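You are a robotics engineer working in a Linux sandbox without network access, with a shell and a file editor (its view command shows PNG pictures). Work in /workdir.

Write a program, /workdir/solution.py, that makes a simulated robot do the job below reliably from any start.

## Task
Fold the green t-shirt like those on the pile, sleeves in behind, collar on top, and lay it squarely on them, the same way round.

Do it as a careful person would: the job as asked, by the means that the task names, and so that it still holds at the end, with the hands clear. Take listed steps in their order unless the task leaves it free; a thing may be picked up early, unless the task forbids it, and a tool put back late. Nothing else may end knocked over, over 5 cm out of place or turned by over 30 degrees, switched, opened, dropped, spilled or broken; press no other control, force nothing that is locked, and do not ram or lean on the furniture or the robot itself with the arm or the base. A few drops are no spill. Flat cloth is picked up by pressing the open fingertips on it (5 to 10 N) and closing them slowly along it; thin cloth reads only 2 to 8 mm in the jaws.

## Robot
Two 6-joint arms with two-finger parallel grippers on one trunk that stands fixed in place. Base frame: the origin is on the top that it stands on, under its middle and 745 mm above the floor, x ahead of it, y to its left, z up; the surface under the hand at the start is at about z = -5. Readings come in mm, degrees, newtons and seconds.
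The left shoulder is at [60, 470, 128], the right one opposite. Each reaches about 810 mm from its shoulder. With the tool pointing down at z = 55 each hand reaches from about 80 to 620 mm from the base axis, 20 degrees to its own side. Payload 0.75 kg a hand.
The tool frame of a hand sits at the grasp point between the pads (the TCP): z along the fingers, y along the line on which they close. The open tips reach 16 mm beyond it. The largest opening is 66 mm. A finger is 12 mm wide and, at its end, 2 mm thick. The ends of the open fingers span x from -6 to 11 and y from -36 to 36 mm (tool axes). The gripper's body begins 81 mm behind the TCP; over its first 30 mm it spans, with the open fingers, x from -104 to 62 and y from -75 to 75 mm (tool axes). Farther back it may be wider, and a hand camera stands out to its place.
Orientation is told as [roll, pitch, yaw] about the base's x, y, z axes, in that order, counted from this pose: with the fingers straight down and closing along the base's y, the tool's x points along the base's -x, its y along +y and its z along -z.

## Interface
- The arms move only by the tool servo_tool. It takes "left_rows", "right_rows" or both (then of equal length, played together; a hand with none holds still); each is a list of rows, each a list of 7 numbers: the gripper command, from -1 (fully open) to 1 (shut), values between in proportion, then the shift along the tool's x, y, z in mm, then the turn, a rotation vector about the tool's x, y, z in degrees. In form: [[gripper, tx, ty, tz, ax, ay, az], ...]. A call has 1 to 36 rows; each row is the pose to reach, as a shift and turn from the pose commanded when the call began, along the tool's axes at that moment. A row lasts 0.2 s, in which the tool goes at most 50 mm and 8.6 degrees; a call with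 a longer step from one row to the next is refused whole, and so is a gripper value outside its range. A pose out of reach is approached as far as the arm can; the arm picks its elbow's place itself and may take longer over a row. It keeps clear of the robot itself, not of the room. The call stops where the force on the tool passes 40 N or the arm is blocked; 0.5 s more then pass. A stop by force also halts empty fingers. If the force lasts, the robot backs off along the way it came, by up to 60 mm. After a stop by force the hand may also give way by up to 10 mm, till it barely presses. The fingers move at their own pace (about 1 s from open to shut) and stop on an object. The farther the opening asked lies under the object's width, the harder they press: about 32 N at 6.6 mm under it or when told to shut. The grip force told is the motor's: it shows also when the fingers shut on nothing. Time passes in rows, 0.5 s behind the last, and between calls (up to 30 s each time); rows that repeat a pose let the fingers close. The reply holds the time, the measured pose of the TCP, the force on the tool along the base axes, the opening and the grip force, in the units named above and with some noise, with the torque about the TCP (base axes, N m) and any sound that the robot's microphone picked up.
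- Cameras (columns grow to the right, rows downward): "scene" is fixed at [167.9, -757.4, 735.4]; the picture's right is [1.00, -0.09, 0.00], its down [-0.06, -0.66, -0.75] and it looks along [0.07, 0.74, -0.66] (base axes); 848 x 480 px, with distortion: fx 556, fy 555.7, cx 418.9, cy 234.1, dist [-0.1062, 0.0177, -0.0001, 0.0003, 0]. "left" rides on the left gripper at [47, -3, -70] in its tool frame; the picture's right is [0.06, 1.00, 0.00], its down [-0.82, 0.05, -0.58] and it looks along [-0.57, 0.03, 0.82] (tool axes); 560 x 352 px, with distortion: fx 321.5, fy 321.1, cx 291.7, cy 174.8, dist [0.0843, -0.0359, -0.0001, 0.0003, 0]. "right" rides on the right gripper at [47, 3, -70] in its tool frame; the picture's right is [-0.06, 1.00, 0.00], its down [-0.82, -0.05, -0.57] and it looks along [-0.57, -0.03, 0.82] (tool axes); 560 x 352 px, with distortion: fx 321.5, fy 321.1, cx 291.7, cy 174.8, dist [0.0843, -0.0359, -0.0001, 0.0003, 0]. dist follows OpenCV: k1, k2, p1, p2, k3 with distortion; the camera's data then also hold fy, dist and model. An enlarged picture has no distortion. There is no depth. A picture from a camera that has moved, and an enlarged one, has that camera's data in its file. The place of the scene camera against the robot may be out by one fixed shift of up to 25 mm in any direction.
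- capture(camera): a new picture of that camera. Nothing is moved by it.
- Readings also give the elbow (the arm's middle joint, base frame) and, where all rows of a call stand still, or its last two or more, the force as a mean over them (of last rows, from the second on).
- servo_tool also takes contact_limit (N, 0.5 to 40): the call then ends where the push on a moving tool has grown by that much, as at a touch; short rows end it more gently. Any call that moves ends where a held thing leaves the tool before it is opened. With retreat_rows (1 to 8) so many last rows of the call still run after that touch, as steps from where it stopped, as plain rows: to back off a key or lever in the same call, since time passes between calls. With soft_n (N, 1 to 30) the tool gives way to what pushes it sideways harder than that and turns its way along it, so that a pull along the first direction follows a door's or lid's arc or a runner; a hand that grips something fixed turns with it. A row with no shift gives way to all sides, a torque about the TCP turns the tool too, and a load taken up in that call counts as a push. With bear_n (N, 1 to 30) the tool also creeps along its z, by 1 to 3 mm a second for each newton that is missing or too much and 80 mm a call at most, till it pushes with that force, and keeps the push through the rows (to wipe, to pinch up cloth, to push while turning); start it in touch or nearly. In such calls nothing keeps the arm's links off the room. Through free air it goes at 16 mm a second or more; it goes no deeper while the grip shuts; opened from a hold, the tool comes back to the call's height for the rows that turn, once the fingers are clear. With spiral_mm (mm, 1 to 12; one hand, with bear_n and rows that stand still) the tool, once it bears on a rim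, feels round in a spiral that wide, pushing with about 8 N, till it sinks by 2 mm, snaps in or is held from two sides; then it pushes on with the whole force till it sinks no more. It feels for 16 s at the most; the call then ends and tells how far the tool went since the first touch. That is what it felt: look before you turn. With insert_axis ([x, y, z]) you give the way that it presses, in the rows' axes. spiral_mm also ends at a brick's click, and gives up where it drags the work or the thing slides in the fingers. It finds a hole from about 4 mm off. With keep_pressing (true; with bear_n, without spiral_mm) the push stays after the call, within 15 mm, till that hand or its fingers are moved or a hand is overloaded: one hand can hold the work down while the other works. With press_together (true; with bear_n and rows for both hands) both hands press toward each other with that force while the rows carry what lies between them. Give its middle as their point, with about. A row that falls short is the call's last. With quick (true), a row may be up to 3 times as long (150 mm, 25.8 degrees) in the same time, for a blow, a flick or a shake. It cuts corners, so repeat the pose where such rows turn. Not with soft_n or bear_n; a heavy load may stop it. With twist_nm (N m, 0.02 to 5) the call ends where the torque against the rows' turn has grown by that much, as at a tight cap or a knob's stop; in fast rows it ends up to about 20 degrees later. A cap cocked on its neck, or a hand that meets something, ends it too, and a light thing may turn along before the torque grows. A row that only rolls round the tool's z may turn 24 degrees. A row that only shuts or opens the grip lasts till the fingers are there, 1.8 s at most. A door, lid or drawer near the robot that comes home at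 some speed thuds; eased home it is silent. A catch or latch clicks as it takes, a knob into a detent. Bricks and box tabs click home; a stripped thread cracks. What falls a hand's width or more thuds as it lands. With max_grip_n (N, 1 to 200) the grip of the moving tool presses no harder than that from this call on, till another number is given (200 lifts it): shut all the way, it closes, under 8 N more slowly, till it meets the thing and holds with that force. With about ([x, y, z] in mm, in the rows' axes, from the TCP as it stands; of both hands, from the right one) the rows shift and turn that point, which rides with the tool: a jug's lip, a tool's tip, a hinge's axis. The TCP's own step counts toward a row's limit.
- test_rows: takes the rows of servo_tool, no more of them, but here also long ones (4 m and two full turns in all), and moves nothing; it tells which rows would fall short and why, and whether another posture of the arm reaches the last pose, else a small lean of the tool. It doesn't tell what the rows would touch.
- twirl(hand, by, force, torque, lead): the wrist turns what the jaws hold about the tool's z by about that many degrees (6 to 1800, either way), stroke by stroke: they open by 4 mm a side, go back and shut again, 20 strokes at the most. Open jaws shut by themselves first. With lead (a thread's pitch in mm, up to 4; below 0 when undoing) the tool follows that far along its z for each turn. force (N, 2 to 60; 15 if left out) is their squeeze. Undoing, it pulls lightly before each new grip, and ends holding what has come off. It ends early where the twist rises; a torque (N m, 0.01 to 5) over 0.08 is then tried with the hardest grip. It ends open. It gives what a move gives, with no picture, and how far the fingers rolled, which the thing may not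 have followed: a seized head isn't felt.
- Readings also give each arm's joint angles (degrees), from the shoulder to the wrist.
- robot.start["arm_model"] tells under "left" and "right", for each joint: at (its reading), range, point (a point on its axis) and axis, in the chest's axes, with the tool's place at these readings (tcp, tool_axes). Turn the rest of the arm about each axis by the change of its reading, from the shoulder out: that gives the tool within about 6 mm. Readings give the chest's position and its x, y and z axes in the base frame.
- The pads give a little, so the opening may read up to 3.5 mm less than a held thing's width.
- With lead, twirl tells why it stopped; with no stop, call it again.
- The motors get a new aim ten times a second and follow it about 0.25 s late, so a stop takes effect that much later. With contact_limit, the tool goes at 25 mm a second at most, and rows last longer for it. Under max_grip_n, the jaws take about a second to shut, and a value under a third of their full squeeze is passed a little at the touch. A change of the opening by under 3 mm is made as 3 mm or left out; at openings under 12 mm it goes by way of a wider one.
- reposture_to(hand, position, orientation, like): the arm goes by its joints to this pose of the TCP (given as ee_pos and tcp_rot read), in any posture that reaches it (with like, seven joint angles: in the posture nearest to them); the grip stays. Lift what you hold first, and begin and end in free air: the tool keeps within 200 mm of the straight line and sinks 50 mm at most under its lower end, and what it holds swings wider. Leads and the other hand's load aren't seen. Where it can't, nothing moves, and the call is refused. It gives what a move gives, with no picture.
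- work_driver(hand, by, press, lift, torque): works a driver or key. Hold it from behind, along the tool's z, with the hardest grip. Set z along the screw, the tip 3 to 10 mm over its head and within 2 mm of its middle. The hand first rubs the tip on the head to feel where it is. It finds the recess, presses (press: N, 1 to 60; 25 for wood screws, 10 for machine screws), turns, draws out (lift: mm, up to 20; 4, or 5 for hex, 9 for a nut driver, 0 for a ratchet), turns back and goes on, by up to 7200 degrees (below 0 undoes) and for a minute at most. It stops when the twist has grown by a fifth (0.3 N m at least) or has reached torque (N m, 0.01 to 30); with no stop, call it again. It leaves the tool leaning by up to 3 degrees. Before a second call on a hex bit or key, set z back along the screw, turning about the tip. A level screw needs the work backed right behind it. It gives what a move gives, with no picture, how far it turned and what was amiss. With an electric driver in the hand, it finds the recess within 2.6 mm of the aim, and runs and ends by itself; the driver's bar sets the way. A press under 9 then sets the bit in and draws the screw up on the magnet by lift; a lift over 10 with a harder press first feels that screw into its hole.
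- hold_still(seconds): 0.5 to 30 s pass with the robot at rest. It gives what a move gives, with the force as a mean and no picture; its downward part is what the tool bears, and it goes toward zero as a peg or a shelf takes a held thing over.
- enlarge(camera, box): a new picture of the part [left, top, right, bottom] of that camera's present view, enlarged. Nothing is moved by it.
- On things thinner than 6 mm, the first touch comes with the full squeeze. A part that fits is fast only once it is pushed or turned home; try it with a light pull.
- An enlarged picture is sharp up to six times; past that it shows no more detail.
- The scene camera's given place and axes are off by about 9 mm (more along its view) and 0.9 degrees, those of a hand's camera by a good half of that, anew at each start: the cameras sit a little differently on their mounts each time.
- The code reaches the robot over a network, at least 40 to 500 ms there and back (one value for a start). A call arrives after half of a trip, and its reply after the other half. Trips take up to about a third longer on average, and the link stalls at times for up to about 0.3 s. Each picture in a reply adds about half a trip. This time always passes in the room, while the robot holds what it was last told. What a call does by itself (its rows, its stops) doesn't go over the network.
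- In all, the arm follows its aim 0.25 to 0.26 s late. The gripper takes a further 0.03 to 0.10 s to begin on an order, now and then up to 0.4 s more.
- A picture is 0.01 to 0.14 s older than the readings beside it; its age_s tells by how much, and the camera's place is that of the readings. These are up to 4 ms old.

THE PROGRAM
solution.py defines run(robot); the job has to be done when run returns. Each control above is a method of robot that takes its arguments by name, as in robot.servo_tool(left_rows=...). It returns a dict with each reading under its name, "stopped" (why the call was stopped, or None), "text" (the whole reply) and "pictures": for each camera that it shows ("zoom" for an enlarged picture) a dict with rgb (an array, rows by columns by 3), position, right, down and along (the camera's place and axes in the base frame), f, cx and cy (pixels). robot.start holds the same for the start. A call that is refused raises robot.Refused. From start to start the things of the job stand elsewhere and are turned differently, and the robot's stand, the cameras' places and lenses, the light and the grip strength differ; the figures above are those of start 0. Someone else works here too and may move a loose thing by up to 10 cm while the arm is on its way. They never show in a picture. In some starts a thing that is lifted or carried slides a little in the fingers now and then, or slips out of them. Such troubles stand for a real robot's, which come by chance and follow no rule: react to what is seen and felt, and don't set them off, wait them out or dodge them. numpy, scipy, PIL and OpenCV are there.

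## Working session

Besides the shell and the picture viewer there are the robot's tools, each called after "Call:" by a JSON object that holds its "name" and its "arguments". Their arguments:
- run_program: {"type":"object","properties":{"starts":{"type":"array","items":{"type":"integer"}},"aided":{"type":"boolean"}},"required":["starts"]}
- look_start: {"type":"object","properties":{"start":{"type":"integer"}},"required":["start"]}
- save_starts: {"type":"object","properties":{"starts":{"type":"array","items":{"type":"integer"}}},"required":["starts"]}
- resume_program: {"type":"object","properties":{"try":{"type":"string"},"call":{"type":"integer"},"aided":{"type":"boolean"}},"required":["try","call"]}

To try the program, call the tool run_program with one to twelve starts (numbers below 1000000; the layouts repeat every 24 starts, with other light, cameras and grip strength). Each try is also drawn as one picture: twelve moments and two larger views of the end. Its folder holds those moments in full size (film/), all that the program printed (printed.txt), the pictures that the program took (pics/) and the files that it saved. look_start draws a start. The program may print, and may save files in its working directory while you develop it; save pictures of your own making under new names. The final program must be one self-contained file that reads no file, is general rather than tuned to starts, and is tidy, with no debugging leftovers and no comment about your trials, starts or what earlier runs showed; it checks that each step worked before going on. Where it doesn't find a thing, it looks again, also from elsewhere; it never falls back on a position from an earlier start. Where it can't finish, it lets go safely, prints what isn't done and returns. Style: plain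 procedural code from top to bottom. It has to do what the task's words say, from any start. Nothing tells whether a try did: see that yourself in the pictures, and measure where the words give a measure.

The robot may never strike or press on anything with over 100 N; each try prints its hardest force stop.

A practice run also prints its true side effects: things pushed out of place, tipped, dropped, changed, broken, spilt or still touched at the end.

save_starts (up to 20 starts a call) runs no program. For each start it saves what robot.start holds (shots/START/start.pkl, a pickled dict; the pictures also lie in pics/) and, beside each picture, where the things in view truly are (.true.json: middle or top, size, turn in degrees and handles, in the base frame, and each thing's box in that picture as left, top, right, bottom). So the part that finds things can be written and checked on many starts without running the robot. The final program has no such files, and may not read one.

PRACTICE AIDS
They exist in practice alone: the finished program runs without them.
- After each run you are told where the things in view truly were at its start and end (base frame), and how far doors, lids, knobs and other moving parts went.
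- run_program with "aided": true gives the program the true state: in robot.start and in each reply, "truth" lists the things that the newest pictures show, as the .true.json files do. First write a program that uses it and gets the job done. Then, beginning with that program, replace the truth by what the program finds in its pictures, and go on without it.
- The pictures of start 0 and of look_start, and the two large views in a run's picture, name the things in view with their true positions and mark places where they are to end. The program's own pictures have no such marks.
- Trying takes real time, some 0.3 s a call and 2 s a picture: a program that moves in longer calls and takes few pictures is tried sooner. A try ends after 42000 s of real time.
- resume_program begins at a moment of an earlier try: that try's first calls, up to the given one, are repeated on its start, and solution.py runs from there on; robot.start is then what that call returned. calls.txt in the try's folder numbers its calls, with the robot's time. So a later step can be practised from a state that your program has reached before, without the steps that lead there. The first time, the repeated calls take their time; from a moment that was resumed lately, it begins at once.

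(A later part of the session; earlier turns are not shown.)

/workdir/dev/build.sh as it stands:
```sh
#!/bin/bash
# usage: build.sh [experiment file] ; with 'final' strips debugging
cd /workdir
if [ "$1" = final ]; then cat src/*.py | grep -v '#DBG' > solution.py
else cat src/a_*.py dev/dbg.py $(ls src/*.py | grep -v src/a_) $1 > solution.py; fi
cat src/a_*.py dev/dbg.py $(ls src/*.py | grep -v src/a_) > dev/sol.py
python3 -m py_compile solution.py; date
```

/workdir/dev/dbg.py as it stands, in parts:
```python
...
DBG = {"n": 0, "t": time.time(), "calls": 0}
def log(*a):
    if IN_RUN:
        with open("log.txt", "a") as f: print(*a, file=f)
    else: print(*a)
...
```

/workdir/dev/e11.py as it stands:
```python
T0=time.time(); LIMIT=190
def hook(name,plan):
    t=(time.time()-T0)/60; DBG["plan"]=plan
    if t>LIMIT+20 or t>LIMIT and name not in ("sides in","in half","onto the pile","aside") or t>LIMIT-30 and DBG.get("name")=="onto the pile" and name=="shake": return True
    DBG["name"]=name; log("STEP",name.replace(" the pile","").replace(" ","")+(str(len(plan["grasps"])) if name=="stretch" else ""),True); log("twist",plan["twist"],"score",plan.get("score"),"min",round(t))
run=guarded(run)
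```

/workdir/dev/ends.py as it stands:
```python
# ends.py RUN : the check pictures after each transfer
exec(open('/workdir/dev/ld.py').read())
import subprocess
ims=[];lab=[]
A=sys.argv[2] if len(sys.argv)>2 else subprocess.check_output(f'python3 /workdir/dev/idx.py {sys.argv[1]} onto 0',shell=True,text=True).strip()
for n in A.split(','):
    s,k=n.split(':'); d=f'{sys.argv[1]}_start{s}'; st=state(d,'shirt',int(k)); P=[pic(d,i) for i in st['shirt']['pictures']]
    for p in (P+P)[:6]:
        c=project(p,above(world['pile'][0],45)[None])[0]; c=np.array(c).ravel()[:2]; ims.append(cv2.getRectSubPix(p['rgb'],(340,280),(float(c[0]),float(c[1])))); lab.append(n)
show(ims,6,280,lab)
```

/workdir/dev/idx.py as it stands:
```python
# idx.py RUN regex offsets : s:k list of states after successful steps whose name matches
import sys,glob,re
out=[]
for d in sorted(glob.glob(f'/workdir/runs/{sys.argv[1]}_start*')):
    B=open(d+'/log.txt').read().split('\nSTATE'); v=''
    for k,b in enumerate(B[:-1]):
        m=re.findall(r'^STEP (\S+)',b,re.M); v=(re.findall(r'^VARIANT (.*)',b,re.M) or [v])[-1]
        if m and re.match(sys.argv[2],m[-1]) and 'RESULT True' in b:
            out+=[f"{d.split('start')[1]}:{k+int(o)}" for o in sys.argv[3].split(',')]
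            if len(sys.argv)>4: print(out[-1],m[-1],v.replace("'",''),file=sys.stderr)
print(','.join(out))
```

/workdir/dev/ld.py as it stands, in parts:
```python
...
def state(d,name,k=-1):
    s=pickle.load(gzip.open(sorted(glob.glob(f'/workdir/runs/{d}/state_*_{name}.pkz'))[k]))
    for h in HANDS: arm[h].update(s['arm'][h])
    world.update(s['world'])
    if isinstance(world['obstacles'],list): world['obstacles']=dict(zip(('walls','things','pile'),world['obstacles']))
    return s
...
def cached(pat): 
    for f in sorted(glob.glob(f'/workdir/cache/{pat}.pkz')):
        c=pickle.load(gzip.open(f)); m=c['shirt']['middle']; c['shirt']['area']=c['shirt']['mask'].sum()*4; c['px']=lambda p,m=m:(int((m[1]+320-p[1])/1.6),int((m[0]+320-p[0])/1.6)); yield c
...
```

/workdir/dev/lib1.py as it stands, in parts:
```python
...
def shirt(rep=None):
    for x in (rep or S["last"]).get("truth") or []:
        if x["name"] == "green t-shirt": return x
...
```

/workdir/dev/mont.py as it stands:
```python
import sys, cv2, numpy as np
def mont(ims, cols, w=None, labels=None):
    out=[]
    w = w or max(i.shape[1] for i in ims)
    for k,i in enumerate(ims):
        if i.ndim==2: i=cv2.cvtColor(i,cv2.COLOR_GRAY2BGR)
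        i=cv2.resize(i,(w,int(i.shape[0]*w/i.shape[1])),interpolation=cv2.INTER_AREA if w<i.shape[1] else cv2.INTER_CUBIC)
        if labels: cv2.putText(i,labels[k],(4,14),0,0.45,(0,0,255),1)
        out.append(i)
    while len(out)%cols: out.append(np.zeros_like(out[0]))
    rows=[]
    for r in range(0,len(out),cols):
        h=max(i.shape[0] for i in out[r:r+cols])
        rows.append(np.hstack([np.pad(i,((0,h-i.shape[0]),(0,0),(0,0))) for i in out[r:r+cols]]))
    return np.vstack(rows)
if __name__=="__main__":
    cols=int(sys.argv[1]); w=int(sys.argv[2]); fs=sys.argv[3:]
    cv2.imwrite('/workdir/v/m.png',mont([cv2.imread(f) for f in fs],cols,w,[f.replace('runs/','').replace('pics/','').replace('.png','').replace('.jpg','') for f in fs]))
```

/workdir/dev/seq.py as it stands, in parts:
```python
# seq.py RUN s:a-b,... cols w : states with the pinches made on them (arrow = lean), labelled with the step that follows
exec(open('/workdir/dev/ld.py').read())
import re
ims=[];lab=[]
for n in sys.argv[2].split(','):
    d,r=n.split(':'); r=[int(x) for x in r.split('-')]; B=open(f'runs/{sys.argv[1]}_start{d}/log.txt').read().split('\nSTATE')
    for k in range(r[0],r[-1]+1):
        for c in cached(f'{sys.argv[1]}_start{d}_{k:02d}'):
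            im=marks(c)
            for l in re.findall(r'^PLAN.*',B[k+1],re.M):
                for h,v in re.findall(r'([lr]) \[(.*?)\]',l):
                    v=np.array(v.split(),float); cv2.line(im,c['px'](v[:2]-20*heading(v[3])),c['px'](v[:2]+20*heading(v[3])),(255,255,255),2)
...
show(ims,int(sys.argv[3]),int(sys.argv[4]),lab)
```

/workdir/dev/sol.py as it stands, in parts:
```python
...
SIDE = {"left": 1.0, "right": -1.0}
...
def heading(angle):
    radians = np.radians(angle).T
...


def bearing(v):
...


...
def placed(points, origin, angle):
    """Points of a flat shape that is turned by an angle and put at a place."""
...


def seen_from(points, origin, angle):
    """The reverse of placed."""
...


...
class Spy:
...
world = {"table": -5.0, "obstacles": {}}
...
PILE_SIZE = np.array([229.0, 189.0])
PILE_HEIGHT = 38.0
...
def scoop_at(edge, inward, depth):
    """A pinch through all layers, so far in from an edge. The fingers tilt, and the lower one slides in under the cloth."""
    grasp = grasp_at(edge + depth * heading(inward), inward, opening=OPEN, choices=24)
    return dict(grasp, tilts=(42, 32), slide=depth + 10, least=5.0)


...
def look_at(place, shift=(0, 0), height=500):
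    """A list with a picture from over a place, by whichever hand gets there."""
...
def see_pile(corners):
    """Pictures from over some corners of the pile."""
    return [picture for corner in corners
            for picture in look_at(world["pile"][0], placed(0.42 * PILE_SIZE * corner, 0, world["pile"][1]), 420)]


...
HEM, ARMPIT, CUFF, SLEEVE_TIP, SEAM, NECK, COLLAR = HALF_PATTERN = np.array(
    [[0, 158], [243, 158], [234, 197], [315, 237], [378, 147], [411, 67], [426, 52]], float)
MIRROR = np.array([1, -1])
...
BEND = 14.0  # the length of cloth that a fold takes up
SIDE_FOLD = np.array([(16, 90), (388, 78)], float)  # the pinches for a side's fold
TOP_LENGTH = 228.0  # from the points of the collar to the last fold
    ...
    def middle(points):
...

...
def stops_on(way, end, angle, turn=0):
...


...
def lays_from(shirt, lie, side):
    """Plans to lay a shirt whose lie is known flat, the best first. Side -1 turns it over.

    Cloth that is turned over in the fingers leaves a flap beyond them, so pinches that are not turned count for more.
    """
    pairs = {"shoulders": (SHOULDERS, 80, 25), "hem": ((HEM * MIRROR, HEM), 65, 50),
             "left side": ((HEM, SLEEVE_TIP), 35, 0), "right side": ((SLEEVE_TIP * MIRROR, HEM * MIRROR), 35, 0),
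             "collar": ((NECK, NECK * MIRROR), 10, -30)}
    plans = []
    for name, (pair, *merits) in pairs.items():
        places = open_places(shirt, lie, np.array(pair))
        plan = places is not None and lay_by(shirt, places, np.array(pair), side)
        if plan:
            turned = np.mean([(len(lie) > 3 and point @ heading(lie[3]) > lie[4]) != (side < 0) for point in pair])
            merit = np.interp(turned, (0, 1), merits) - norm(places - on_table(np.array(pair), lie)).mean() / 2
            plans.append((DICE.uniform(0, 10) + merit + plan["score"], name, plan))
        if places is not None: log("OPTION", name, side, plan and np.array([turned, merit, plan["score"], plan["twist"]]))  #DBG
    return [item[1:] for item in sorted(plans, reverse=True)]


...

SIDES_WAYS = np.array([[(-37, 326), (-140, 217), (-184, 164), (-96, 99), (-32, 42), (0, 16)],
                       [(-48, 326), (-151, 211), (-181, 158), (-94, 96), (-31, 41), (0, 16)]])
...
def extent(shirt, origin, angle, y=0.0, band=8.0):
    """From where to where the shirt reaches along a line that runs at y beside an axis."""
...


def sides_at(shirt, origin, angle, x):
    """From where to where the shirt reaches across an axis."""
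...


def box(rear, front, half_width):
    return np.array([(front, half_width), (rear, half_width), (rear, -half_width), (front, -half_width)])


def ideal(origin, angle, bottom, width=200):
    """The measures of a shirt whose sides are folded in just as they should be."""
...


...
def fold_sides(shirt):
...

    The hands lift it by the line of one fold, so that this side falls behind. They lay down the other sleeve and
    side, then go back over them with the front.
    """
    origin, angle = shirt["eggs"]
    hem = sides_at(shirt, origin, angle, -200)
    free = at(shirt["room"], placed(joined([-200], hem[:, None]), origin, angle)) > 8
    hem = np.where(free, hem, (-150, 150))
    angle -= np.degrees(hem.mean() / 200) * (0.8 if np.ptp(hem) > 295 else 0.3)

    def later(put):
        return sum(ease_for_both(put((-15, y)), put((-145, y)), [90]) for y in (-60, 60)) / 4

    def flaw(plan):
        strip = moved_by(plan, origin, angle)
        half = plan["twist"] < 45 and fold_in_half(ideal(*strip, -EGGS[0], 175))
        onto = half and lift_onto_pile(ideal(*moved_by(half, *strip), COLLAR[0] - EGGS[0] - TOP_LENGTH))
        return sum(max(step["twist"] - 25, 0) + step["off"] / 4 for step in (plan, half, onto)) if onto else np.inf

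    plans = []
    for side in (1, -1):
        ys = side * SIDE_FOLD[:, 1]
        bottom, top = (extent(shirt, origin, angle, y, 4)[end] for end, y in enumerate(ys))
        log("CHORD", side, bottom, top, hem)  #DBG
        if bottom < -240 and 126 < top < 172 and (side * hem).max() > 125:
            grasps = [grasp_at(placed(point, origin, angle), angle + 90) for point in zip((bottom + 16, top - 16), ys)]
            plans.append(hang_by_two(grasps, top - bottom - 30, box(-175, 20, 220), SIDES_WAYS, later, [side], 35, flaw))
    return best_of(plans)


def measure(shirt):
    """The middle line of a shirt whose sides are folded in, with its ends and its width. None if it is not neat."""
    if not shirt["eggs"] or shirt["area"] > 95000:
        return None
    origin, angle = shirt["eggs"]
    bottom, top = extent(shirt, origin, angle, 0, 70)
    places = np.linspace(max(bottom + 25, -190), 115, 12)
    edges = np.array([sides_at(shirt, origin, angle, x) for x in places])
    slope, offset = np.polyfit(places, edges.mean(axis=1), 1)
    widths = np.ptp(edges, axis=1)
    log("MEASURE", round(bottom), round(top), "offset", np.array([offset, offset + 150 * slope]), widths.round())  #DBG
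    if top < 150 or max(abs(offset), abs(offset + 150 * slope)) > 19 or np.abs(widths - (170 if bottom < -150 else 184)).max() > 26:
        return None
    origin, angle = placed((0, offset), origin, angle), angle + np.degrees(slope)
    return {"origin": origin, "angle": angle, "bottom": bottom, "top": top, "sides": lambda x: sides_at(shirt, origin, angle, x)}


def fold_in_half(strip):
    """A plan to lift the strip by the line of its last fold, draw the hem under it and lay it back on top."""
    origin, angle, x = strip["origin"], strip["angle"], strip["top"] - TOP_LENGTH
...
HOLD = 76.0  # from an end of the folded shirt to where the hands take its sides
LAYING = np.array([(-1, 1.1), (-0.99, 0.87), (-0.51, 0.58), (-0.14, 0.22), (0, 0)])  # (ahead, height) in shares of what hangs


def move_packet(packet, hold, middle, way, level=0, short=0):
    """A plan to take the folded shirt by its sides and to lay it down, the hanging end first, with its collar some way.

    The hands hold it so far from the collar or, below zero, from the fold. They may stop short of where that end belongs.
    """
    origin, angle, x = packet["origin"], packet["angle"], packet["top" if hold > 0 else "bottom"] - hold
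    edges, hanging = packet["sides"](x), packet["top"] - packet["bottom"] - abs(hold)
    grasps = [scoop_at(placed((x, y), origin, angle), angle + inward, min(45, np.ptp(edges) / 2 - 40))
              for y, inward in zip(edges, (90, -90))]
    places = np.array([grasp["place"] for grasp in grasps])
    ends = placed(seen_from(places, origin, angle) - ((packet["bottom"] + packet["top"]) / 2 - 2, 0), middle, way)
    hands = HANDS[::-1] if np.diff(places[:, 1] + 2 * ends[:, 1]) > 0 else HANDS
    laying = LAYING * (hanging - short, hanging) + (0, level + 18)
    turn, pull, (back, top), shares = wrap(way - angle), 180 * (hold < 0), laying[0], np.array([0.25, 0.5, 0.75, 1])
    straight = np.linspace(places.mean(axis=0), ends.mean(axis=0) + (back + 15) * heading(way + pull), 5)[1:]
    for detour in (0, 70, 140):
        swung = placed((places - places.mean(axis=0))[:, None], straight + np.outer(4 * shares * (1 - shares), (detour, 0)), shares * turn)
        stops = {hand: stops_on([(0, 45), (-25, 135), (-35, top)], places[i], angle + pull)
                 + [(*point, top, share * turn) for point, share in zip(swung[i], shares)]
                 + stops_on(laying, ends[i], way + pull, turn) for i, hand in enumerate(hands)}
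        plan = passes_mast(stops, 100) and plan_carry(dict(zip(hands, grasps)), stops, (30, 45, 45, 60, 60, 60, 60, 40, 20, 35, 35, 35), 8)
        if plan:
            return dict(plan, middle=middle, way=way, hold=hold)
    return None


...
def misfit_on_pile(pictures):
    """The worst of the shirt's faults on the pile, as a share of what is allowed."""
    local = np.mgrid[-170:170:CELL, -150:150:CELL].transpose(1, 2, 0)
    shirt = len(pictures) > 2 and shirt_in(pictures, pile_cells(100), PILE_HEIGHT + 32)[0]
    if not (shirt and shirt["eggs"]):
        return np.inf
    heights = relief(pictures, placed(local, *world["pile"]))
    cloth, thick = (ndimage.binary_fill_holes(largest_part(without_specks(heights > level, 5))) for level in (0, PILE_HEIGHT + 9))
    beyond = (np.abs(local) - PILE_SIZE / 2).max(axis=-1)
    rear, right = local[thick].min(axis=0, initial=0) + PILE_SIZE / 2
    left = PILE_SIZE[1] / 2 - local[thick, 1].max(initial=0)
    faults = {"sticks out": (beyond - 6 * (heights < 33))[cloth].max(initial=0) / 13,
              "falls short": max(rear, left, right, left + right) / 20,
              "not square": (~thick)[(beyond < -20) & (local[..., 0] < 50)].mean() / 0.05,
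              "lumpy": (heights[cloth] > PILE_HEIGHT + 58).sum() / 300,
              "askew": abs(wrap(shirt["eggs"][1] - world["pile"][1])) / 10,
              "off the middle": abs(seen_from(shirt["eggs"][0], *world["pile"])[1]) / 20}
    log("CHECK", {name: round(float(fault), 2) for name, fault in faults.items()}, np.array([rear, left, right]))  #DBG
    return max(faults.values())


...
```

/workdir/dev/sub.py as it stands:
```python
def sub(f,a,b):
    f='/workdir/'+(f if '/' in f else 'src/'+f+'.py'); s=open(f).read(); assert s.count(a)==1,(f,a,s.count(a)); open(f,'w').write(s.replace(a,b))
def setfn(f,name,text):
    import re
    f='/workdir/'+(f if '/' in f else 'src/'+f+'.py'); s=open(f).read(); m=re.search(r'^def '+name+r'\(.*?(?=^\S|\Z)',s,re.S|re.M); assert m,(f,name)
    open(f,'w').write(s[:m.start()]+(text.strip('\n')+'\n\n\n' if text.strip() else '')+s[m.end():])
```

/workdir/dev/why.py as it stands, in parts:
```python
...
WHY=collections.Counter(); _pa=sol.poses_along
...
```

```bash
cd /workdir; export OMP_NUM_THREADS=1; cat > /tmp/t.py <<'EOF'
exec(open('/workdir/dev/ld.py').read())
import re,subprocess
sol.log=lambda *a:None
def collar(sh,o,a):
    p=seen_from(sh['outline'],o,a); return np.array([p[np.argmax(p[:,0]-0.004*(p[:,1]-y)**2)] for y in (-52,52)])
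for n in subprocess.check_output('python3 dev/idx.py 044 sidesin 0',shell=True,text=True).strip().split(','):
    s,k=n.split(':'); k=int(k); d=f'044_start{s}'; B=open(f'runs/{d}/log.txt').read().split('\nSTATE')
    P=[np.array(v.split(),float) for v in re.findall(r'\[(.*?)\]',re.findall(r'^PLAN.*',B[k],re.M)[0])]
    c0,c1=(next(cached(f'{d}_{j:02d}')) for j in (k-1,k)); e=c0['shirt']['eggs']; g=seen_from(P[2][:2],*e); sg=np.sign(g[1]); nk=seen_from(c0['truth']['neck'][:2],*e); co=collar(c0['shirt'],*e)
    a=bearing(P[3][:2]-P[1][:2]); o=P[3][:2]; ed=sides_at(c1['shirt'],o,a,-30); o=placed((0,ed.mean()),o,a); n1=seen_from(c1['truth']['neck'][:2],o,a); c2=collar(c1['shirt'],o,a)
    print(n,re.findall(r'STEP (\S+)',B[k-1])[0][:5],f"pinch-neck {sg*(g[1]-nk[1]):.0f} pinch-collar {sg*(g[1]-co[:,1].mean()):.0f} span {np.diff(co,axis=0)[0].round()} | w {np.ptp(ed):.0f} neck {sg*n1[1]:.0f} collar {sg*c2[:,1].mean():.0f} span {np.diff(c2,axis=0)[0].round()}")
EOF
python3 /tmp/t.py | sed 's/\.\( \|\]\)/\1/g' | tr -s ' '; python3 dev/seq.py 044 100:15-16,116:9-10,116:37-38,100:28-29,116:30-31,98:14-15 6 280
```

```text
100:5 edge pinch-neck 73 pinch-collar 73 span [ 5 94] | w 163 neck 6 collar 4 span [-2 94]
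100:16 hem pinch-neck 31 pinch-collar 37 span [ 2 97] | w 161 neck 59 collar -14 span [13 48]
100:23 hem pinch-neck 84 pinch-collar 82 span [-2 98] | w 161 neck -1 collar -3 span [ -9 103]
100:29 edge pinch-neck 68 pinch-collar 66 span [ -5 101] | w 142 neck -0 collar 5 span [-20 90]
100:36 hem pinch-neck 80 pinch-collar 78 span [ -4 104] | w 167 neck 6 collar 4 span [-7 99]
101:8 shoul pinch-neck 85 pinch-collar 81 span [ 1 99] | w 153 neck -7 collar -1 span [ 4 94]
103:6 hem pinch-neck 74 pinch-collar 73 span [ 4 87] | w 164 neck 0 collar 2 span [ 1 98]
103:10 hem pinch-neck 73 pinch-collar 76 span [ 3 100] | w 172 neck 9 collar 4 span [ 3 98]
103:14 hem pinch-neck 69 pinch-collar 74 span [ 6 98] | w 166 neck 24 collar 15 span [-1 86]
103:18 shoul pinch-neck 82 pinch-collar 86 span [-2 97] | w 167 neck 7 collar 4 span [ -2 101]
105:6 hem pinch-neck 77 pinch-collar 71 span [ 2 99] | w 170 neck 8 collar 11 span [ 5 89]
105:10 shoul pinch-neck 90 pinch-collar 86 span [ -3 100] | w 172 neck -6 collar -3 span [ 1 97]
108:11 shoul pinch-neck 67 pinch-collar 71 span [ 2 89] | w 184 neck 28 collar 26 span [10 83]
108:19 shoul pinch-neck 69 pinch-collar 72 span [ 1 95] | w 187 neck 38 collar 32 span [13 91]
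109:14 hem pinch-neck 74 pinch-collar 79 span [ 0 98] | w 168 neck 13 collar 16 span [ 7 90]
109:25 hem pinch-neck 71 pinch-collar 76 span [ -1 103] | w 177 neck 21 collar 18 span [ -8 101]
109:38 hem pinch-neck 76 pinch-collar 68 span [ 1 98] | w 180 neck 14 collar 20 span [-2 91]
111:7 shoul pinch-neck 73 pinch-collar 78 span [ 4 102] | w 169 neck 18 collar 13 span [ 6 94]
111:11 edge pinch-neck 64 pinch-collar 67 span [-1 99] | w 160 neck 30 collar 24 span [-1 95]
116:6 right pinch-neck 75 pinch-collar 88 span [ -2 101] | w 174 neck 10 collar 7 span [-8 97]
116:10 right pinch-neck 82 pinch-collar 89 span [ 1 103] | w 140 neck -7 collar -8 span [-11 98]
116:16 hem pinch-neck 68 pinch-collar 72 span [ 4 98] | w 151 neck 12 collar 9 span [-11 103]
116:22 shoul pinch-neck 85 pinch-collar 89 span [ 3 102] | w 166 neck 9 collar 7 span [ 7 91]
116:31 hem pinch-neck 62 pinch-collar 68 span [ 0 98] | w 142 neck 8 collar 6 span [ -5 102]
116:38 right pinch-neck 114 pinch-collar 50 span [ 3 58] | w 146 neck -31 collar -19 span [ 2 82]
119:5 shoul pinch-neck 82 pinch-collar 78 span [ 3 104] | w 150 neck 9 collar 8 span [ 8 97]
119:9 right pinch-neck 74 pinch-collar 71 span [ -5 100] | w 152 neck 10 collar 15 span [18 96]
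119:18 sides pinch-neck 94 pinch-collar 62 span [ -3 133] | w 162 neck -1 collar -0 span [-13 103]
119:32 shoul pinch-neck 76 pinch-collar 72 span [ -1 100] | w 169 neck 17 collar 18 span [-12 101]
98:15 hem pinch-neck 109 pinch-collar 104 span [ 0 91] | w 170 neck -39 collar -15 span [ 1 61]
98:25 hem pinch-neck 87 pinch-collar 87 span [-5 83] | w 185 neck 12 collar 16 span [ -6 100]
98:29 lefts pinch-neck 82 pinch-collar 78 span [ 15 100] | w 178 neck 6 collar 10 span [-8 99]
```

View /workdir/v/m.png

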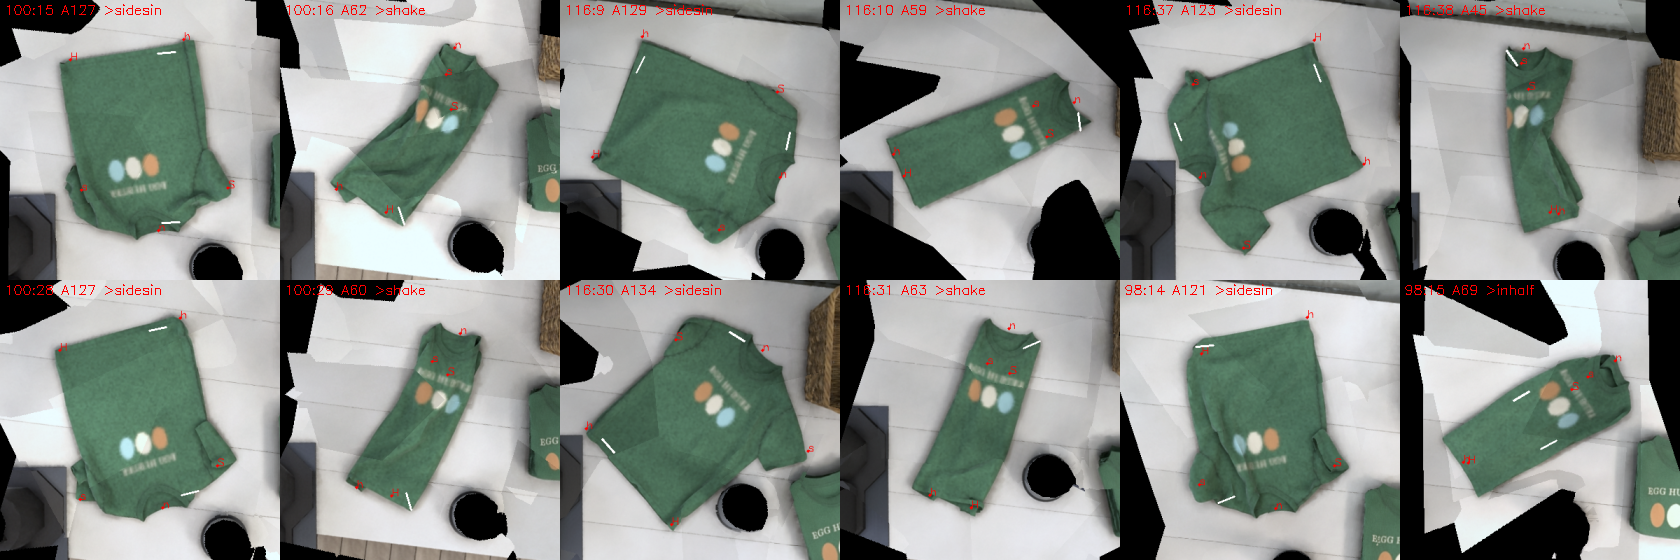

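```bash
cd /workdir; export OMP_NUM_THREADS=1; cat > /tmp/e.py <<'EOF'
exec(open('/workdir/dev/sub.py').read())
sub('i_fold','[[(-37, 326), (-140, 217), (-184, 164), (-96, 99), (-32, 42), (0, 16)],','[[(-25, 326), (-132, 213), (-175, 157), (-91, 95), (-30, 40), (0, 16)],')
sub('g_shirt','[(16, 90), (388, 78)]','[(16, 85), (386, 85)]')
sub('i_fold','''def box(rear''','''def collar_offset(shirt, origin, angle):
    """How far the collar lies beside an axis. Not a number if its two points do not stand out as they should."""
    outline = seen_from(shirt["outline"], origin, angle)
    right, left = (outline[np.argmax(outline[:, 0] - (outline[:, 1] - y) ** 2 / 250)] for y in (-COLLAR[1], COLLAR[1]))
    log("COLLAR", right, left)  #DBG
    return (right + left)[1] / 2 if np.abs(left - right - (0, 99)).max() < 17 else np.nan


def box(rear''')
sub('i_fold','''    angle -= np.degrees(hem.mean() / 200) * (0.8 if np.ptp(hem) > 295 else 0.3)
''','''    middles = hem.mean() * (1 if np.ptp(hem) > 295 else 0.4), collar_offset(shirt, origin, angle)
''')
sub('i_fold','ys = side * SIDE_FOLD[:, 1]','ys = middles + side * SIDE_FOLD[:, 1]')
sub('i_fold','126 < top < 172','122 < top < 170')
sub('i_fold','top - bottom - 30,','top - bottom - 27,')
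sub('i_fold','''    if top < 150 or max(abs(offset), abs(offset + 150 * slope)) > 19 or np.abs(widths - (170 if bottom < -150 else 184)).max() > 26:
        return None
    origin, angle = placed((0, offset), origin, angle), angle + np.degrees(slope)
    return {"origin": origin, "angle": angle, "bottom": bottom, "top": top, "sides": lambda x: sides_at(shirt, origin, angle, x)}
''','''    origin, angle = placed((0, offset), origin, angle), angle + np.degrees(slope)
    centred = abs(offset) < 19 and abs(collar_offset(shirt, origin, angle)) < 19
    if top > 150 and centred and np.abs(widths - (170 if bottom < -150 else 185)).max() < 27:
        return {"origin": origin, "angle": angle, "bottom": bottom, "top": top, "sides": lambda x: sides_at(shirt, origin, angle, x)}
    return None
''')
# the hand that reaches across sags
sub('i_fold','''stops_on(laying, ends[i], way + pull, turn) for i, hand in enumerate(hands)}''','''stops_on(laying + FAR_HAND_RISE * (SIDE[hand] * middle[1] < 0), ends[i], way + pull, turn)
                 for i, hand in enumerate(hands)}''')
sub('i_fold','''in shares of what hangs
''','''in shares of what hangs
FAR_HAND_RISE = np.outer((5, 5, 4, 2, 0), (0, 1))  # the hand that reaches across holds its side lower than it seems
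''')
sub('i_fold','''abs(seen_from(shirt["eggs"][0], *world["pile"])[1]) / 20}''','''np.abs(seen_from(placed([(0, 0), (140, 0)], *shirt["eggs"]), *world["pile"])[:, 1]).max() / 19}''')
sub('g_shirt','''look_at(world["pile"][0], placed(0.42 * PILE_SIZE * corner, 0, world["pile"][1]), 420)]''','''look_at(placed(0.2 * PILE_SIZE * corner, *world["pile"]), placed(0.22 * PILE_SIZE * corner, 0, world["pile"][1]), 420)]''')
sub('h_spread','''((SLEEVE_TIP * MIRROR, HEM * MIRROR), 35, 0),
             "collar": ((NECK, NECK * MIRROR), 10, -30)}
''','''((SLEEVE_TIP * MIRROR, HEM * MIRROR), 35, 0)}
    if shirt["area"] < 80000:
        pairs["collar"] = (NECK, NECK * MIRROR), 10, -30
''')
EOF
python3 /tmp/e.py; dev/build.sh dev/e11.py; grep -n "def look_from" -A32 src/d_cam.py; grep -n "def prints_near" -A14 src/*.py | cut -d- -f3-;  python3 - <<'EOF'
import re
for s,ks in ((100,(24,29)),(116,(17,18,31)),(119,(9,18)),(109,(14,))):
    B=open(f'/workdir/runs/044_start{s}/log.txt').read().split('\nSTATE')
    for k in ks: print(s,k,' | '.join(re.sub(r'(\.\d\d)\d+',r'\1',l) for l in B[k+1].split('\n') if re.match('FLAT|CHORD|OPTION|FIT|STEP',l))[:420])
EOF
```

```text
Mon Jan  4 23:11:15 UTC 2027
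149:def look_from(hand, eye, target, roll):
150-    """A list with the picture from that place, or an empty one if the hand cannot get there."""
151-    q = viewing_posture(hand, eye, target, roll)
152-    return [take_picture(hand)] if q is not None and go_to(hand, q, rest=4) else []
153-
154-
155-def greenness(rgb):
156-    soft = cv2.GaussianBlur(rgb.astype(np.float32), (0, 0), 0.8) + 8
157-    return np.log(soft[..., 1] / np.maximum(soft[..., 0], soft[..., 2]))
158-
159-
160-def find_eggs(picture):
161-    """For each print in a picture, the pixels of its three eggs: orange, white and blue."""
162-    rgb = picture["rgb"]
163-    green = greenness(rgb)
164-    if (green > 0.12).sum() < 300:
165-        return []
166-    red = cv2.GaussianBlur(rgb[..., 0].astype(np.float32), (0, 0), 0.8)
167-    cloth = np.percentile(red[green > 0.12], 40)
168-    for contrast in (1.6, 1.4, 1.9):
169-        light = (red > cloth * contrast + 8).astype(np.uint8)
170-        _, labels, stats, middles = cv2.connectedComponentsWithStats(light)
171-        outside = cv2.dilate(light, np.ones((3, 3))) == 0
172-        ovals = []
173-        for i in np.flatnonzero((stats[:, 4] > 60) & (stats[:, 4] < 9000)):
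174-            blob = labels == i
175-            ring = (cv2.dilate(blob.astype(np.uint8), np.ones((7, 7))) > 0) & outside
176-            ellipse = 4 * np.pi * np.sqrt(abs(np.linalg.det(np.cov(np.argwhere(blob).T))))
177-            cut = blob[[0, -1]].any() or blob[:, [0, -1]].any()
178-            if not cut and ring.any() and (green[ring] > 0.05).mean() > 0.93 and stats[i, 4] > 0.975 * ellipse:
179-                colour = rgb[blob].mean(axis=0)
180-                ovals.append((colour[2] / colour[0], stats[i, 4], *middles[i]))
181-        prints = []
src/d_cam.py:193:def prints_near(pictures, place, within):
    """Pairs of a picture and the eggs of a print that it shows near a place."""
    return [(picture, eggs) for picture in pictures for eggs in find_eggs(picture)
            if norm(back_project(picture, eggs, 45)[1, :2] - place[:2]) < within]


100 24 FLAT 0.02 | OPTION collar 1 None | STEP shake True
100 29 FLAT 0.46 | STEP shake True
116 17 FLAT 0.02 | OPTION collar 1 [   0.     8.7 -141.6   85. ] | STEP collar True
116 18 FLAT 0.55 | STEP shake True
116 31 FLAT 0.48 | OPTION collar 1 None | STEP shake True
119 9 FLAT 0.51 | OPTION collar 1 None | STEP shake True
119 18 FLAT 0.46 | OPTION collar 1 None | STEP shake True
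109 14 FLAT 0.51 | OPTION collar 1 None | STEP shake True
```

```bash
cd /workdir; export OMP_NUM_THREADS=1; python3 dev/ends.py 044 116:24,98:18,109:27; python3 - <<'EOF'
import re
for s,k in ((116,24),(98,17),(98,18)):
    B=open(f'/workdir/runs/044_start{s}/log.txt').read().split('\nSTATE')
    print('\n'.join(l[:330] for l in B[k].split('RESULT')[0].split('\n') if not re.search(r' w 6[56]\.',l))[:1500])
EOF
```

```text
 shirt call 605 t=1374.7 pic 177 21:43:23 {'top_z': 33.0, 'own_corners': [[284.0, 194.0, 6.0], [304.0, 78.0, 5.0], [284.0, 176.0, 21.0], [277.0, 117.0, 14.0]], 'lies_open': 0.3, 'neck': [354.0, 130.0, 3.0]}
MEASURE -80 158 offset [8.4 7.6] [174. 177. 179. 179. 182. 183. 190. 193. 193. 194. 193. 190.]
STEP onto True
twist 85.0 score None min 121
PLAN r [291.8  78.3  11.5  84.1  43.1  27.7] -> [  37.1 -243.1   56.    90.1   34.9   23.4] l [275.4 181.    4.6  84.1 -14.3 -40.7] -> [   9.9 -142.7   56.    90.1  -14.9  -26.4]
  #612 pinch t=1394.2 r [283.2  70.9  21.7] err [-3.9  7.6  4.1] F [2.2, 6.2, 4.0] w 7.7 g 28.2 real 81
  #612 pinch t=1394.2 l [281.5 190.9  12.9] err [ 2.6 -5.3  4.5] F [-0.1, -3.7, 8.9] w 6.6 g 11.3 real 81
  #613 play t=1402.0 r [ -31.5 -265.4  140.3] err [-0.4  1.9  0.3] F [-3.5, 6.7, 0.0] w 7.2 g 26.8 real 231
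  #613 play t=1402.0 l [ -43.2 -152.4  140.3] err [ 8.  -3.5  1. ] F [1.4, 4.0, -1.9] w 5.0 g 32.7 real 231
  #614 play t=1403.4 r [  30.2 -249.4   66.3] err [-3.7  3.8  0.5] F [-4.1, 3.7, 4.1] w 7.2 g 27.3 real 35
  #614 play t=1403.4 l [  16.3 -135.9   66.3] err [ 3.  -3.1 -4.2] F [-1.3, -12.5, -1.0] w 5.0 g 32.6 real 35
  #615 play t=1404.8 r [  37.4 -276.   108.8] err [-0.9 -1.3 -4.3] F [-0.7, 0.3, -3.0] w 26.2 g 0.2 real 28
  #615 play t=1404.8 l [  10.4 -111.6  109. ] err [  1.5  -1.8 -11.4] F [-0.8, -1.4, -3.4] w 25.9 g 0.0 real 28

 shirt call 443 t=1037.2 pic 133 21:08:39 {'top_z': 40.0, 'own_corners': [[269.0, 57.0, -3.0], [243.0, 34.0, -2.0], [275.0, 42.0, 29.0], [272.0, 64.0, 9.0]], 'lies_open': 0.29, 'neck': [318.0, -13.0, 3.0]}
MEASURE -58 183 offset [-3.5 -4.1] [173. 173. 174. 177. 181. 184. 187. 190. 193. 191. 190. 185.]
STEP onto True
twist 19.999999999999996 score None min 86
PLAN r [214.2   3.3   2.5 211.8  35.7  22.1] -> [ 134.5 -294.3   56.   264.8    1.4   14.9] l [297.2  54.7   1.4  31.8 -35.7 -22.1] -> [ 143.4 -197.1   56.    84.8   -3.2  -34.9]
  #448 pinch t=1053.4 r [203.8  -0.2  11.3] err [4.8 3.5 6.3] F [1.4, 0.7, 4.7] w 5.0 g 33.0 real 59
  #448 pinch t=1053.4 l [307.6  58.2   9.5] err [-7.6 -3.7  5.9] F [-1.6, 1.1, 8.4] w 6.3 g 26.6 real 59
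  #449 play t=1056.2 r [203.8  -0.2  11.3] err [14.   9.2 23.5] F [2.0, -0.9, 10.1] w 64.5 g 0.0 real 92
  #449 play t=1056.2 l [307.6  58.2   9.5] err [-20.6 -11.9  21.9] F [-7.7, 4.8, 14.6] w 63.8 g 0.0 real 92

 shirt call 465 t=1081.7 pic 138 21:13:11 {'top_z': 41.0, 'own_corners': [[264.0, 55.0, -3.0], [237.0, 33.0, -2.0], [276.0, 40.0, 17.0], [267.0, 61.0, 7.0]], 'lies_open': 0.28, 'neck': [314.0, -19.0, 0.0]}
MEASURE -61 180 offset [-4.6 -9.7] [179. 179. 178. 177. 179. 181. 180. 181. 179. 175. 167. 164.]
STEP onto True
twist 19.999999999999996 score None min 91
PLAN r [205.2  12.6   4.  207.5  37.2  19.4] -> [ 124.8 -287.8   56.   264.8    1.4   14.9] l [277.7  50.4   2.9  27.5 -37.2 -19.4] -> [ 132.2 -206.4   56.    84.8   -3.2  -34.9]
  #470 pinch t=1098.2 r [194.5   9.8  11.6] err [5.1 4.  7.6] F [0.5, 2.2, 6.4] w 6.3 g 13.2 real 64
  #470 pinch t=1098.2 l [288.3  53.1   9.4] err [-6.7 -3.5  6.4] F [-0.2, 0.2, 10.6] w 6.6 g 24.1 real 64
  #471 play t=1104.9 r [ 121.9 -291.7   68.3] err [1.5 4.1 3.4] F [-2.2, 2.2, -1.5] w 5.0 g 33.3 real 196
  #471 play t=1104.9 l [ 135.5 -197.5   66. ] err [-7.4 -3.   4.1] F [-0.8, -5.1, 1.5] w 6.1 g 22.5 real 196
  #472 play t=1107.4 r [ 119.4 -319.1  110.8] err [-1.1  1.   1.3] F [-1.3, 0.3, -2.7] w 25.8 g 0.2 real 73
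  #472 play t=1107.4 l [ 137.9 -170.1  108.5] err [  1.4  -1.9 -11.2] F [1.0, -11.4, -0.1] w 26.2 g 0.0 real 73
```

View /workdir/v/m.png

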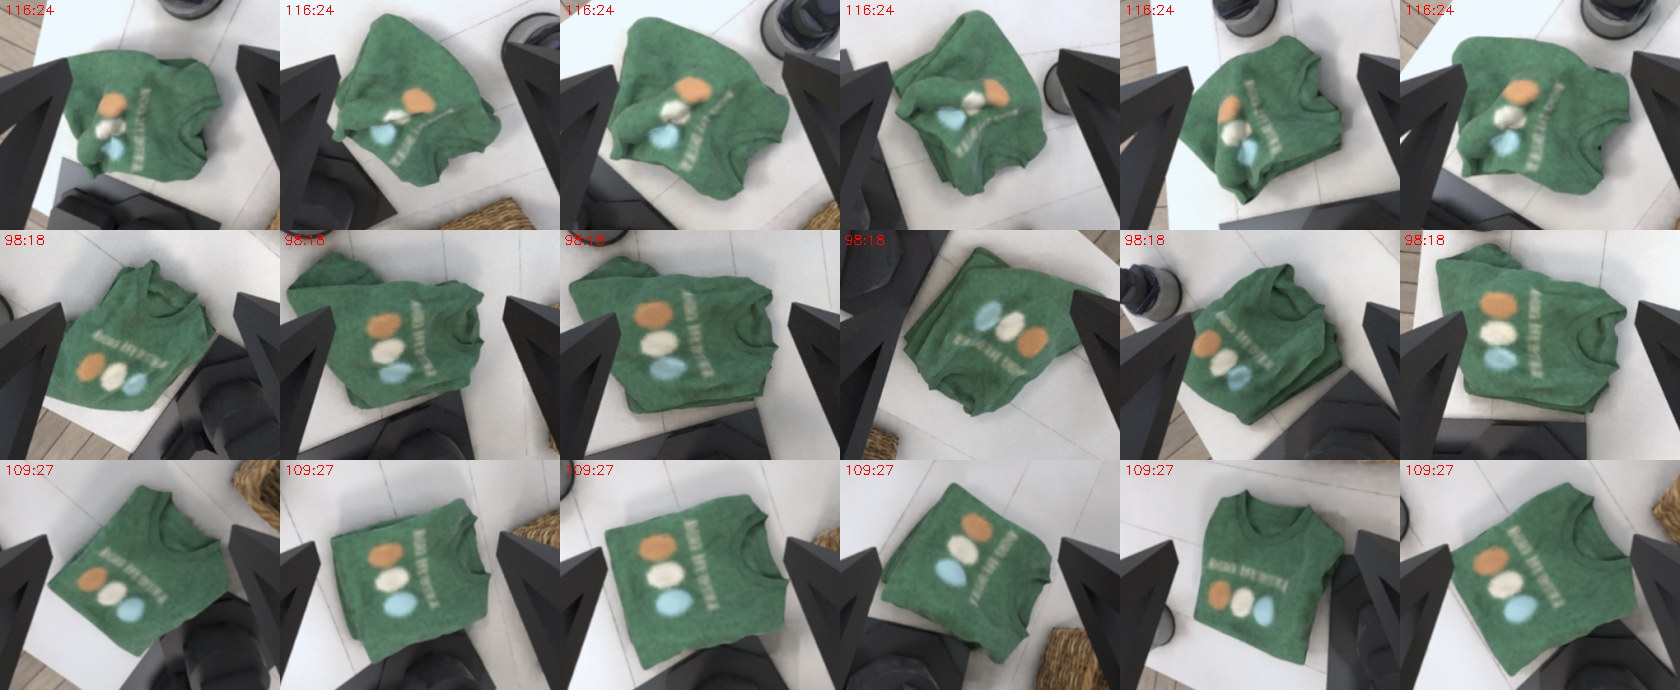

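```bash
cd /workdir; export OMP_NUM_THREADS=1; cat > /tmp/t.py <<'EOF'
exec(open('/workdir/dev/ld.py').read())
import re,subprocess
sol.log=lambda *a:None
for r in ('041','044'):
  for n in subprocess.check_output(f'python3 dev/idx.py {r} onto 0',shell=True,text=True).strip().split(','):
    s,k=n.split(':'); k=int(k); d=f'{r}_start{s}'; B=open(f'runs/{d}/log.txt').read().split('\nSTATE')
    P=[np.array(v.split(),float) for v in re.findall(r'\[(.*?)\]',re.findall(r'^PLAN.*',B[k],re.M)[0])]
    c=next(cached(f'{d}_{k-1:02d}')); e=c['shirt']['eggs']; b,t=extent(c['shirt'],*e,0,70); H=seen_from(np.array(c['truth']['own_corners'])[:2,:2],*e); G=seen_from(np.array([P[0][:2],P[2][:2]]),*e)
    if np.diff(G[:,1])*np.diff(H[:,1])<0: H=H[::-1]
    W=re.findall(r' w (\S+) g',B[k].split('RESULT')[0]); W=[w for w in W if float(w)<20]
    print(r,n,'len',round(t-b),'bottom',round(b),'hem-bottom',(H[:,0]-b).round(),'hem-grasp',(H[:,0]-G[:,0]).round(),*W[:2],'->',*W[-2:])
EOF
python3 /tmp/t.py | sed 's/\.\( \|\]\)/\1/g' | tr -s ' '
```

```text
041 48:11 len 227 bottom -60 hem-bottom [138 144] hem-grasp [-15 -0] 9.6 8.8 -> 8.8 7.6
041 49:7 len 233 bottom -62 hem-bottom [179 188] hem-grasp [28 33] 13.0 8.6 -> 11.8 8.0
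041 58:7 len 221 bottom -59 hem-bottom [144 184] hem-grasp [-2 44] 12.2 9.5 -> 11.0 8.5
041 62:9 len 234 bottom -69 hem-bottom [155 141] hem-grasp [ -1 -19] 9.4 6.8 -> 8.2 6.1
041 64:12 len 235 bottom -73 hem-bottom [164 163] hem-grasp [14 3] 9.2 8.8 -> 8.8 8.6
041 65:9 len 229 bottom -55 hem-bottom [163 140] hem-grasp [ 20 -14] 8.8 13.0 -> 8.0 12.3
041 70:12 len 231 bottom -58 hem-bottom [169 145] hem-grasp [19 -6] 8.2 11.6 -> 7.5 10.5
044 100:7 len 229 bottom -64 hem-bottom [166 151] hem-grasp [14 -2] 11.2 10.1 -> 9.4 9.2
044 100:38 len 226 bottom -63 hem-bottom [139 170] hem-grasp [-13 22] 11.3 8.5 -> 10.1 7.5
044 101:10 len 233 bottom -70 hem-bottom [179 143] hem-grasp [ 30 -13] 8.5 10.2 -> 8.2 9.5
044 103:20 len 222 bottom -63 hem-bottom [131 148] hem-grasp [-13 4] 7.8 12.2 -> 7.8 11.7
044 105:12 len 230 bottom -69 hem-bottom [191 183] hem-grasp [43 30] 9.2 8.2 -> 8.8 7.6
044 109:27 len 242 bottom -73 hem-bottom [175 202] hem-grasp [15 35] 8.3 8.3 -> 7.8 8.0
044 111:13 len 235 bottom -77 hem-bottom [151 168] hem-grasp [-7 14] 10.2 7.6 -> 9.2 6.8
044 116:24 len 242 bottom -82 hem-bottom [176 175] hem-grasp [12 11] 7.7 6.6 -> 7.2 5.0
044 98:18 len 248 bottom -63 hem-bottom [154 149] hem-grasp [ -2 -11] 6.3 6.6 -> 5.0 6.1
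044 98:31 len 238 bottom -66 hem-bottom [181 186] hem-grasp [21 28] 10.0 7.9 -> 9.3 7.6
```

```bash
cd /workdir; export OMP_NUM_THREADS=1; cat > /tmp/e.py <<'EOF'
exec(open('/workdir/dev/sub.py').read())
sub('f_carry','least=5.0','least=7.1')
sub('h_spread','''    if shirt["area"] < 80000:
        pairs["collar"] = (NECK, NECK * MIRROR), 10, -30
''','')
sub('i_fold','level=0, short=0):','level=0, short=0, drop=0):')
sub('i_fold','laying = LAYING * (hanging - short, hanging) + (0, level + 18)','laying = np.maximum(LAYING * (hanging - short, hanging), (-np.inf, drop)) + (0, level + 18)')
EOF
python3 /tmp/e.py; dev/build.sh dev/e11.py; cat > /tmp/t.py <<'EOF'
exec(open('/workdir/dev/ld.py').read()); exec(open('/workdir/dev/why.py').read())
sol.log=lambda *a:None
for n in sys.argv[1].split(','):
    s,k,*w2=n.split(':'); d=f'044_start{s}'; sh=next(cached(f'{d}_{int(k):02d}'))['shirt']; state(f'044_start{w2[0]}' if w2 else d,'shirt',int(k)); pk=ideal(*sh['eggs'],-64,190); m,w=world['pile']
    print(n,np.round(sh['eggs'][0]),round(sh['eggs'][1]))
    for hold,sh_,back,short,drop in eval(sys.argv[2]):
        WHY.clear(); p=sol.move_packet(pk,hold,placed((back,sh_*np.sign(m@heading(w+90))),m,w),w,PILE_HEIGHT,short,drop)
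        print('  ',hold,sh_,back,short,drop,(round(p['twist']),p['off'],*[' '.join('%d,%d'%tuple(seen_from(q[4:],0,w+q[3]-ww[-2][3]).round()) for q in [ww[1]]+ww[-6:-1]) for ww in (p['poses']['left'],p['poses']['right'])]) if p else dict(WHY.most_common(4)))
EOF
(WHY=1 python3 /tmp/t.py 108:12,108:12:99,108:12:114 "[(80,0,0,0,0),(94,8,0,6,0),(94,8,-8,6,0),(94,8,-8,6,30),(94,8,-8,6,60),(-76,0,0,0,0)]" > /tmp/a1.txt 2>&1 &) ; WHY=1 python3 /tmp/t.py 116:23,116:7,119:6,119:33 "[(80,0,0,0,0),(80,8,0,12,0),(94,8,0,6,0),(-76,0,0,0,0),(-94,8,0,6,0)]"; cat /tmp/a1.txt
```

```text
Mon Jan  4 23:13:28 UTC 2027
116:23 [204. 108.] 9
   80 0 0 0 0 {'rpinch': 3, 'all': 3}
   80 8 0 12 0 {'rpinch': 3, 'all': 3}
   94 8 0 6 0 {'rpinch': 3, 'all': 3}
   -76 0 0 0 0 (20, np.float64(60.0), '-20,-35 -20,-35 -20,-35 -20,-25 -30,-18 -30,-18', '18,28 18,28 18,28 18,28 18,28 18,28')
   -94 8 0 6 0 (30, np.float64(50.0), '0,-35 0,-35 0,-35 -5,-26 -17,-25 -26,-20', '28,26 28,26 28,26 28,26 28,26 28,26')
116:7 [196. 196.] -60
   80 0 0 0 0 (55, np.float64(40.0), '-20,-35 -46,-20 -46,-20 -29,-30 -10,-18 -20,-15', '-10,32 -10,32 -10,32 -10,32 -10,32 -10,32')
   80 8 0 12 0 (55, np.float64(30.0), '-9,-34 -38,-26 -48,-23 -23,-20 -12,-24 -12,-24', '0,32 0,32 0,32 0,32 0,32 0,22')
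   94 8 0 6 0 (40, np.float64(40.0), '-19,-31 -48,-23 -48,-23 -26,-24 -21,-22 -21,-22', '0,32 0,32 0,32 0,32 0,32 0,22')
   -76 0 0 0 0 (20, np.float64(30.0), '-20,-35 -20,-35 -20,-35 -20,-25 -30,-18 -30,-18', '0,32 0,32 0,32 0,32 0,32 0,32')
   -94 8 0 6 0 (30, np.float64(10.0), '0,-35 0,-35 0,-35 -5,-26 -17,-25 -26,-20', '0,32 0,32 0,32 0,32 0,32 0,22')
119:6 [166. 136.] 16
   80 0 0 0 0 {'l6:hit': 36, 'l6:q6': 10, 'l5:hit': 2, 'all': 2}
   80 8 0 12 0 {'l6:hit': 24, 'l7:hit': 11, 'l6:q6': 7, 'l7:q6': 2}
   94 8 0 6 0 {'l6:hit': 37, 'l6:q6': 7, 'l5:hit': 2, 'all': 2}
   -76 0 0 0 0 {'l11:hit': 54, 'l9:hit': 12, 'l10:hit': 3, 'l11:q6': 3}
   -94 8 0 6 0 (30, np.float64(40.0), '-30,-35 -30,-35 -30,-35 -40,-18 -40,-18 -45,-9', '0,32 0,32 0,32 0,32 0,22 0,12')
119:33 [160. 104.] 33
   80 0 0 0 0 {'l6:hit': 43, 'l6:q6': 4, 'all': 2, 'mast': 1}
   80 8 0 12 0 {'l6:hit': 30, 'l7:hit': 12, 'l5:hit': 2, 'l6:q6': 2}
   94 8 0 6 0 {'l6:hit': 45, 'all': 2, 'l7:hit': 2, 'mast': 1}
   -76 0 0 0 0 {'l11:hit': 57, 'l9:hit': 12, 'l10:hit': 3, 'all': 3}
   -94 8 0 6 0 (30, np.float64(60.0), '-30,-35 -30,-35 -30,-35 -40,-18 -40,-18 -45,-9', '-8,31 -8,31 -8,31 -8,31 -8,31 -6,21')
108:12 [172.  58.] 255
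   80 0 0 0 0 {'lpinch': 3, 'all': 3}
   94 8 0 6 0 {'lpinch': 3, 'all': 3}
   94 8 -8 6 0 {'lpinch': 3, 'all': 3}
   94 8 -8 6 30 {'lpinch': 3, 'all': 3}
   94 8 -8 6 60 {'lpinch': 3, 'all': 3}
   -76 0 0 0 0 (40, np.float64(20.0), '10,32 10,42 10,32 10,32 10,32 10,32', '0,-35 30,-35 40,-35 0,-35 0,-35 0,-35')
108:12:99 [172.  58.] 255
   80 0 0 0 0 {'lpinch': 3, 'all': 3}
   94 8 0 6 0 {'lpinch': 3, 'all': 3}
   94 8 -8 6 0 {'lpinch': 3, 'all': 3}
   94 8 -8 6 30 {'lpinch': 3, 'all': 3}
   94 8 -8 6 60 {'lpinch': 3, 'all': 3}
   -76 0 0 0 0 {'lpinch': 3, 'all': 3}
108:12:114 [172.  58.] 255
   80 0 0 0 0 {'lpinch': 3, 'all': 3}
   94 8 0 6 0 {'lpinch': 3, 'all': 3}
   94 8 -8 6 0 {'lpinch': 3, 'all': 3}
   94 8 -8 6 30 {'lpinch': 3, 'all': 3}
   94 8 -8 6 60 {'lpinch': 3, 'all': 3}
   -76 0 0 0 0 {'lpinch': 3, 'all': 3}
```

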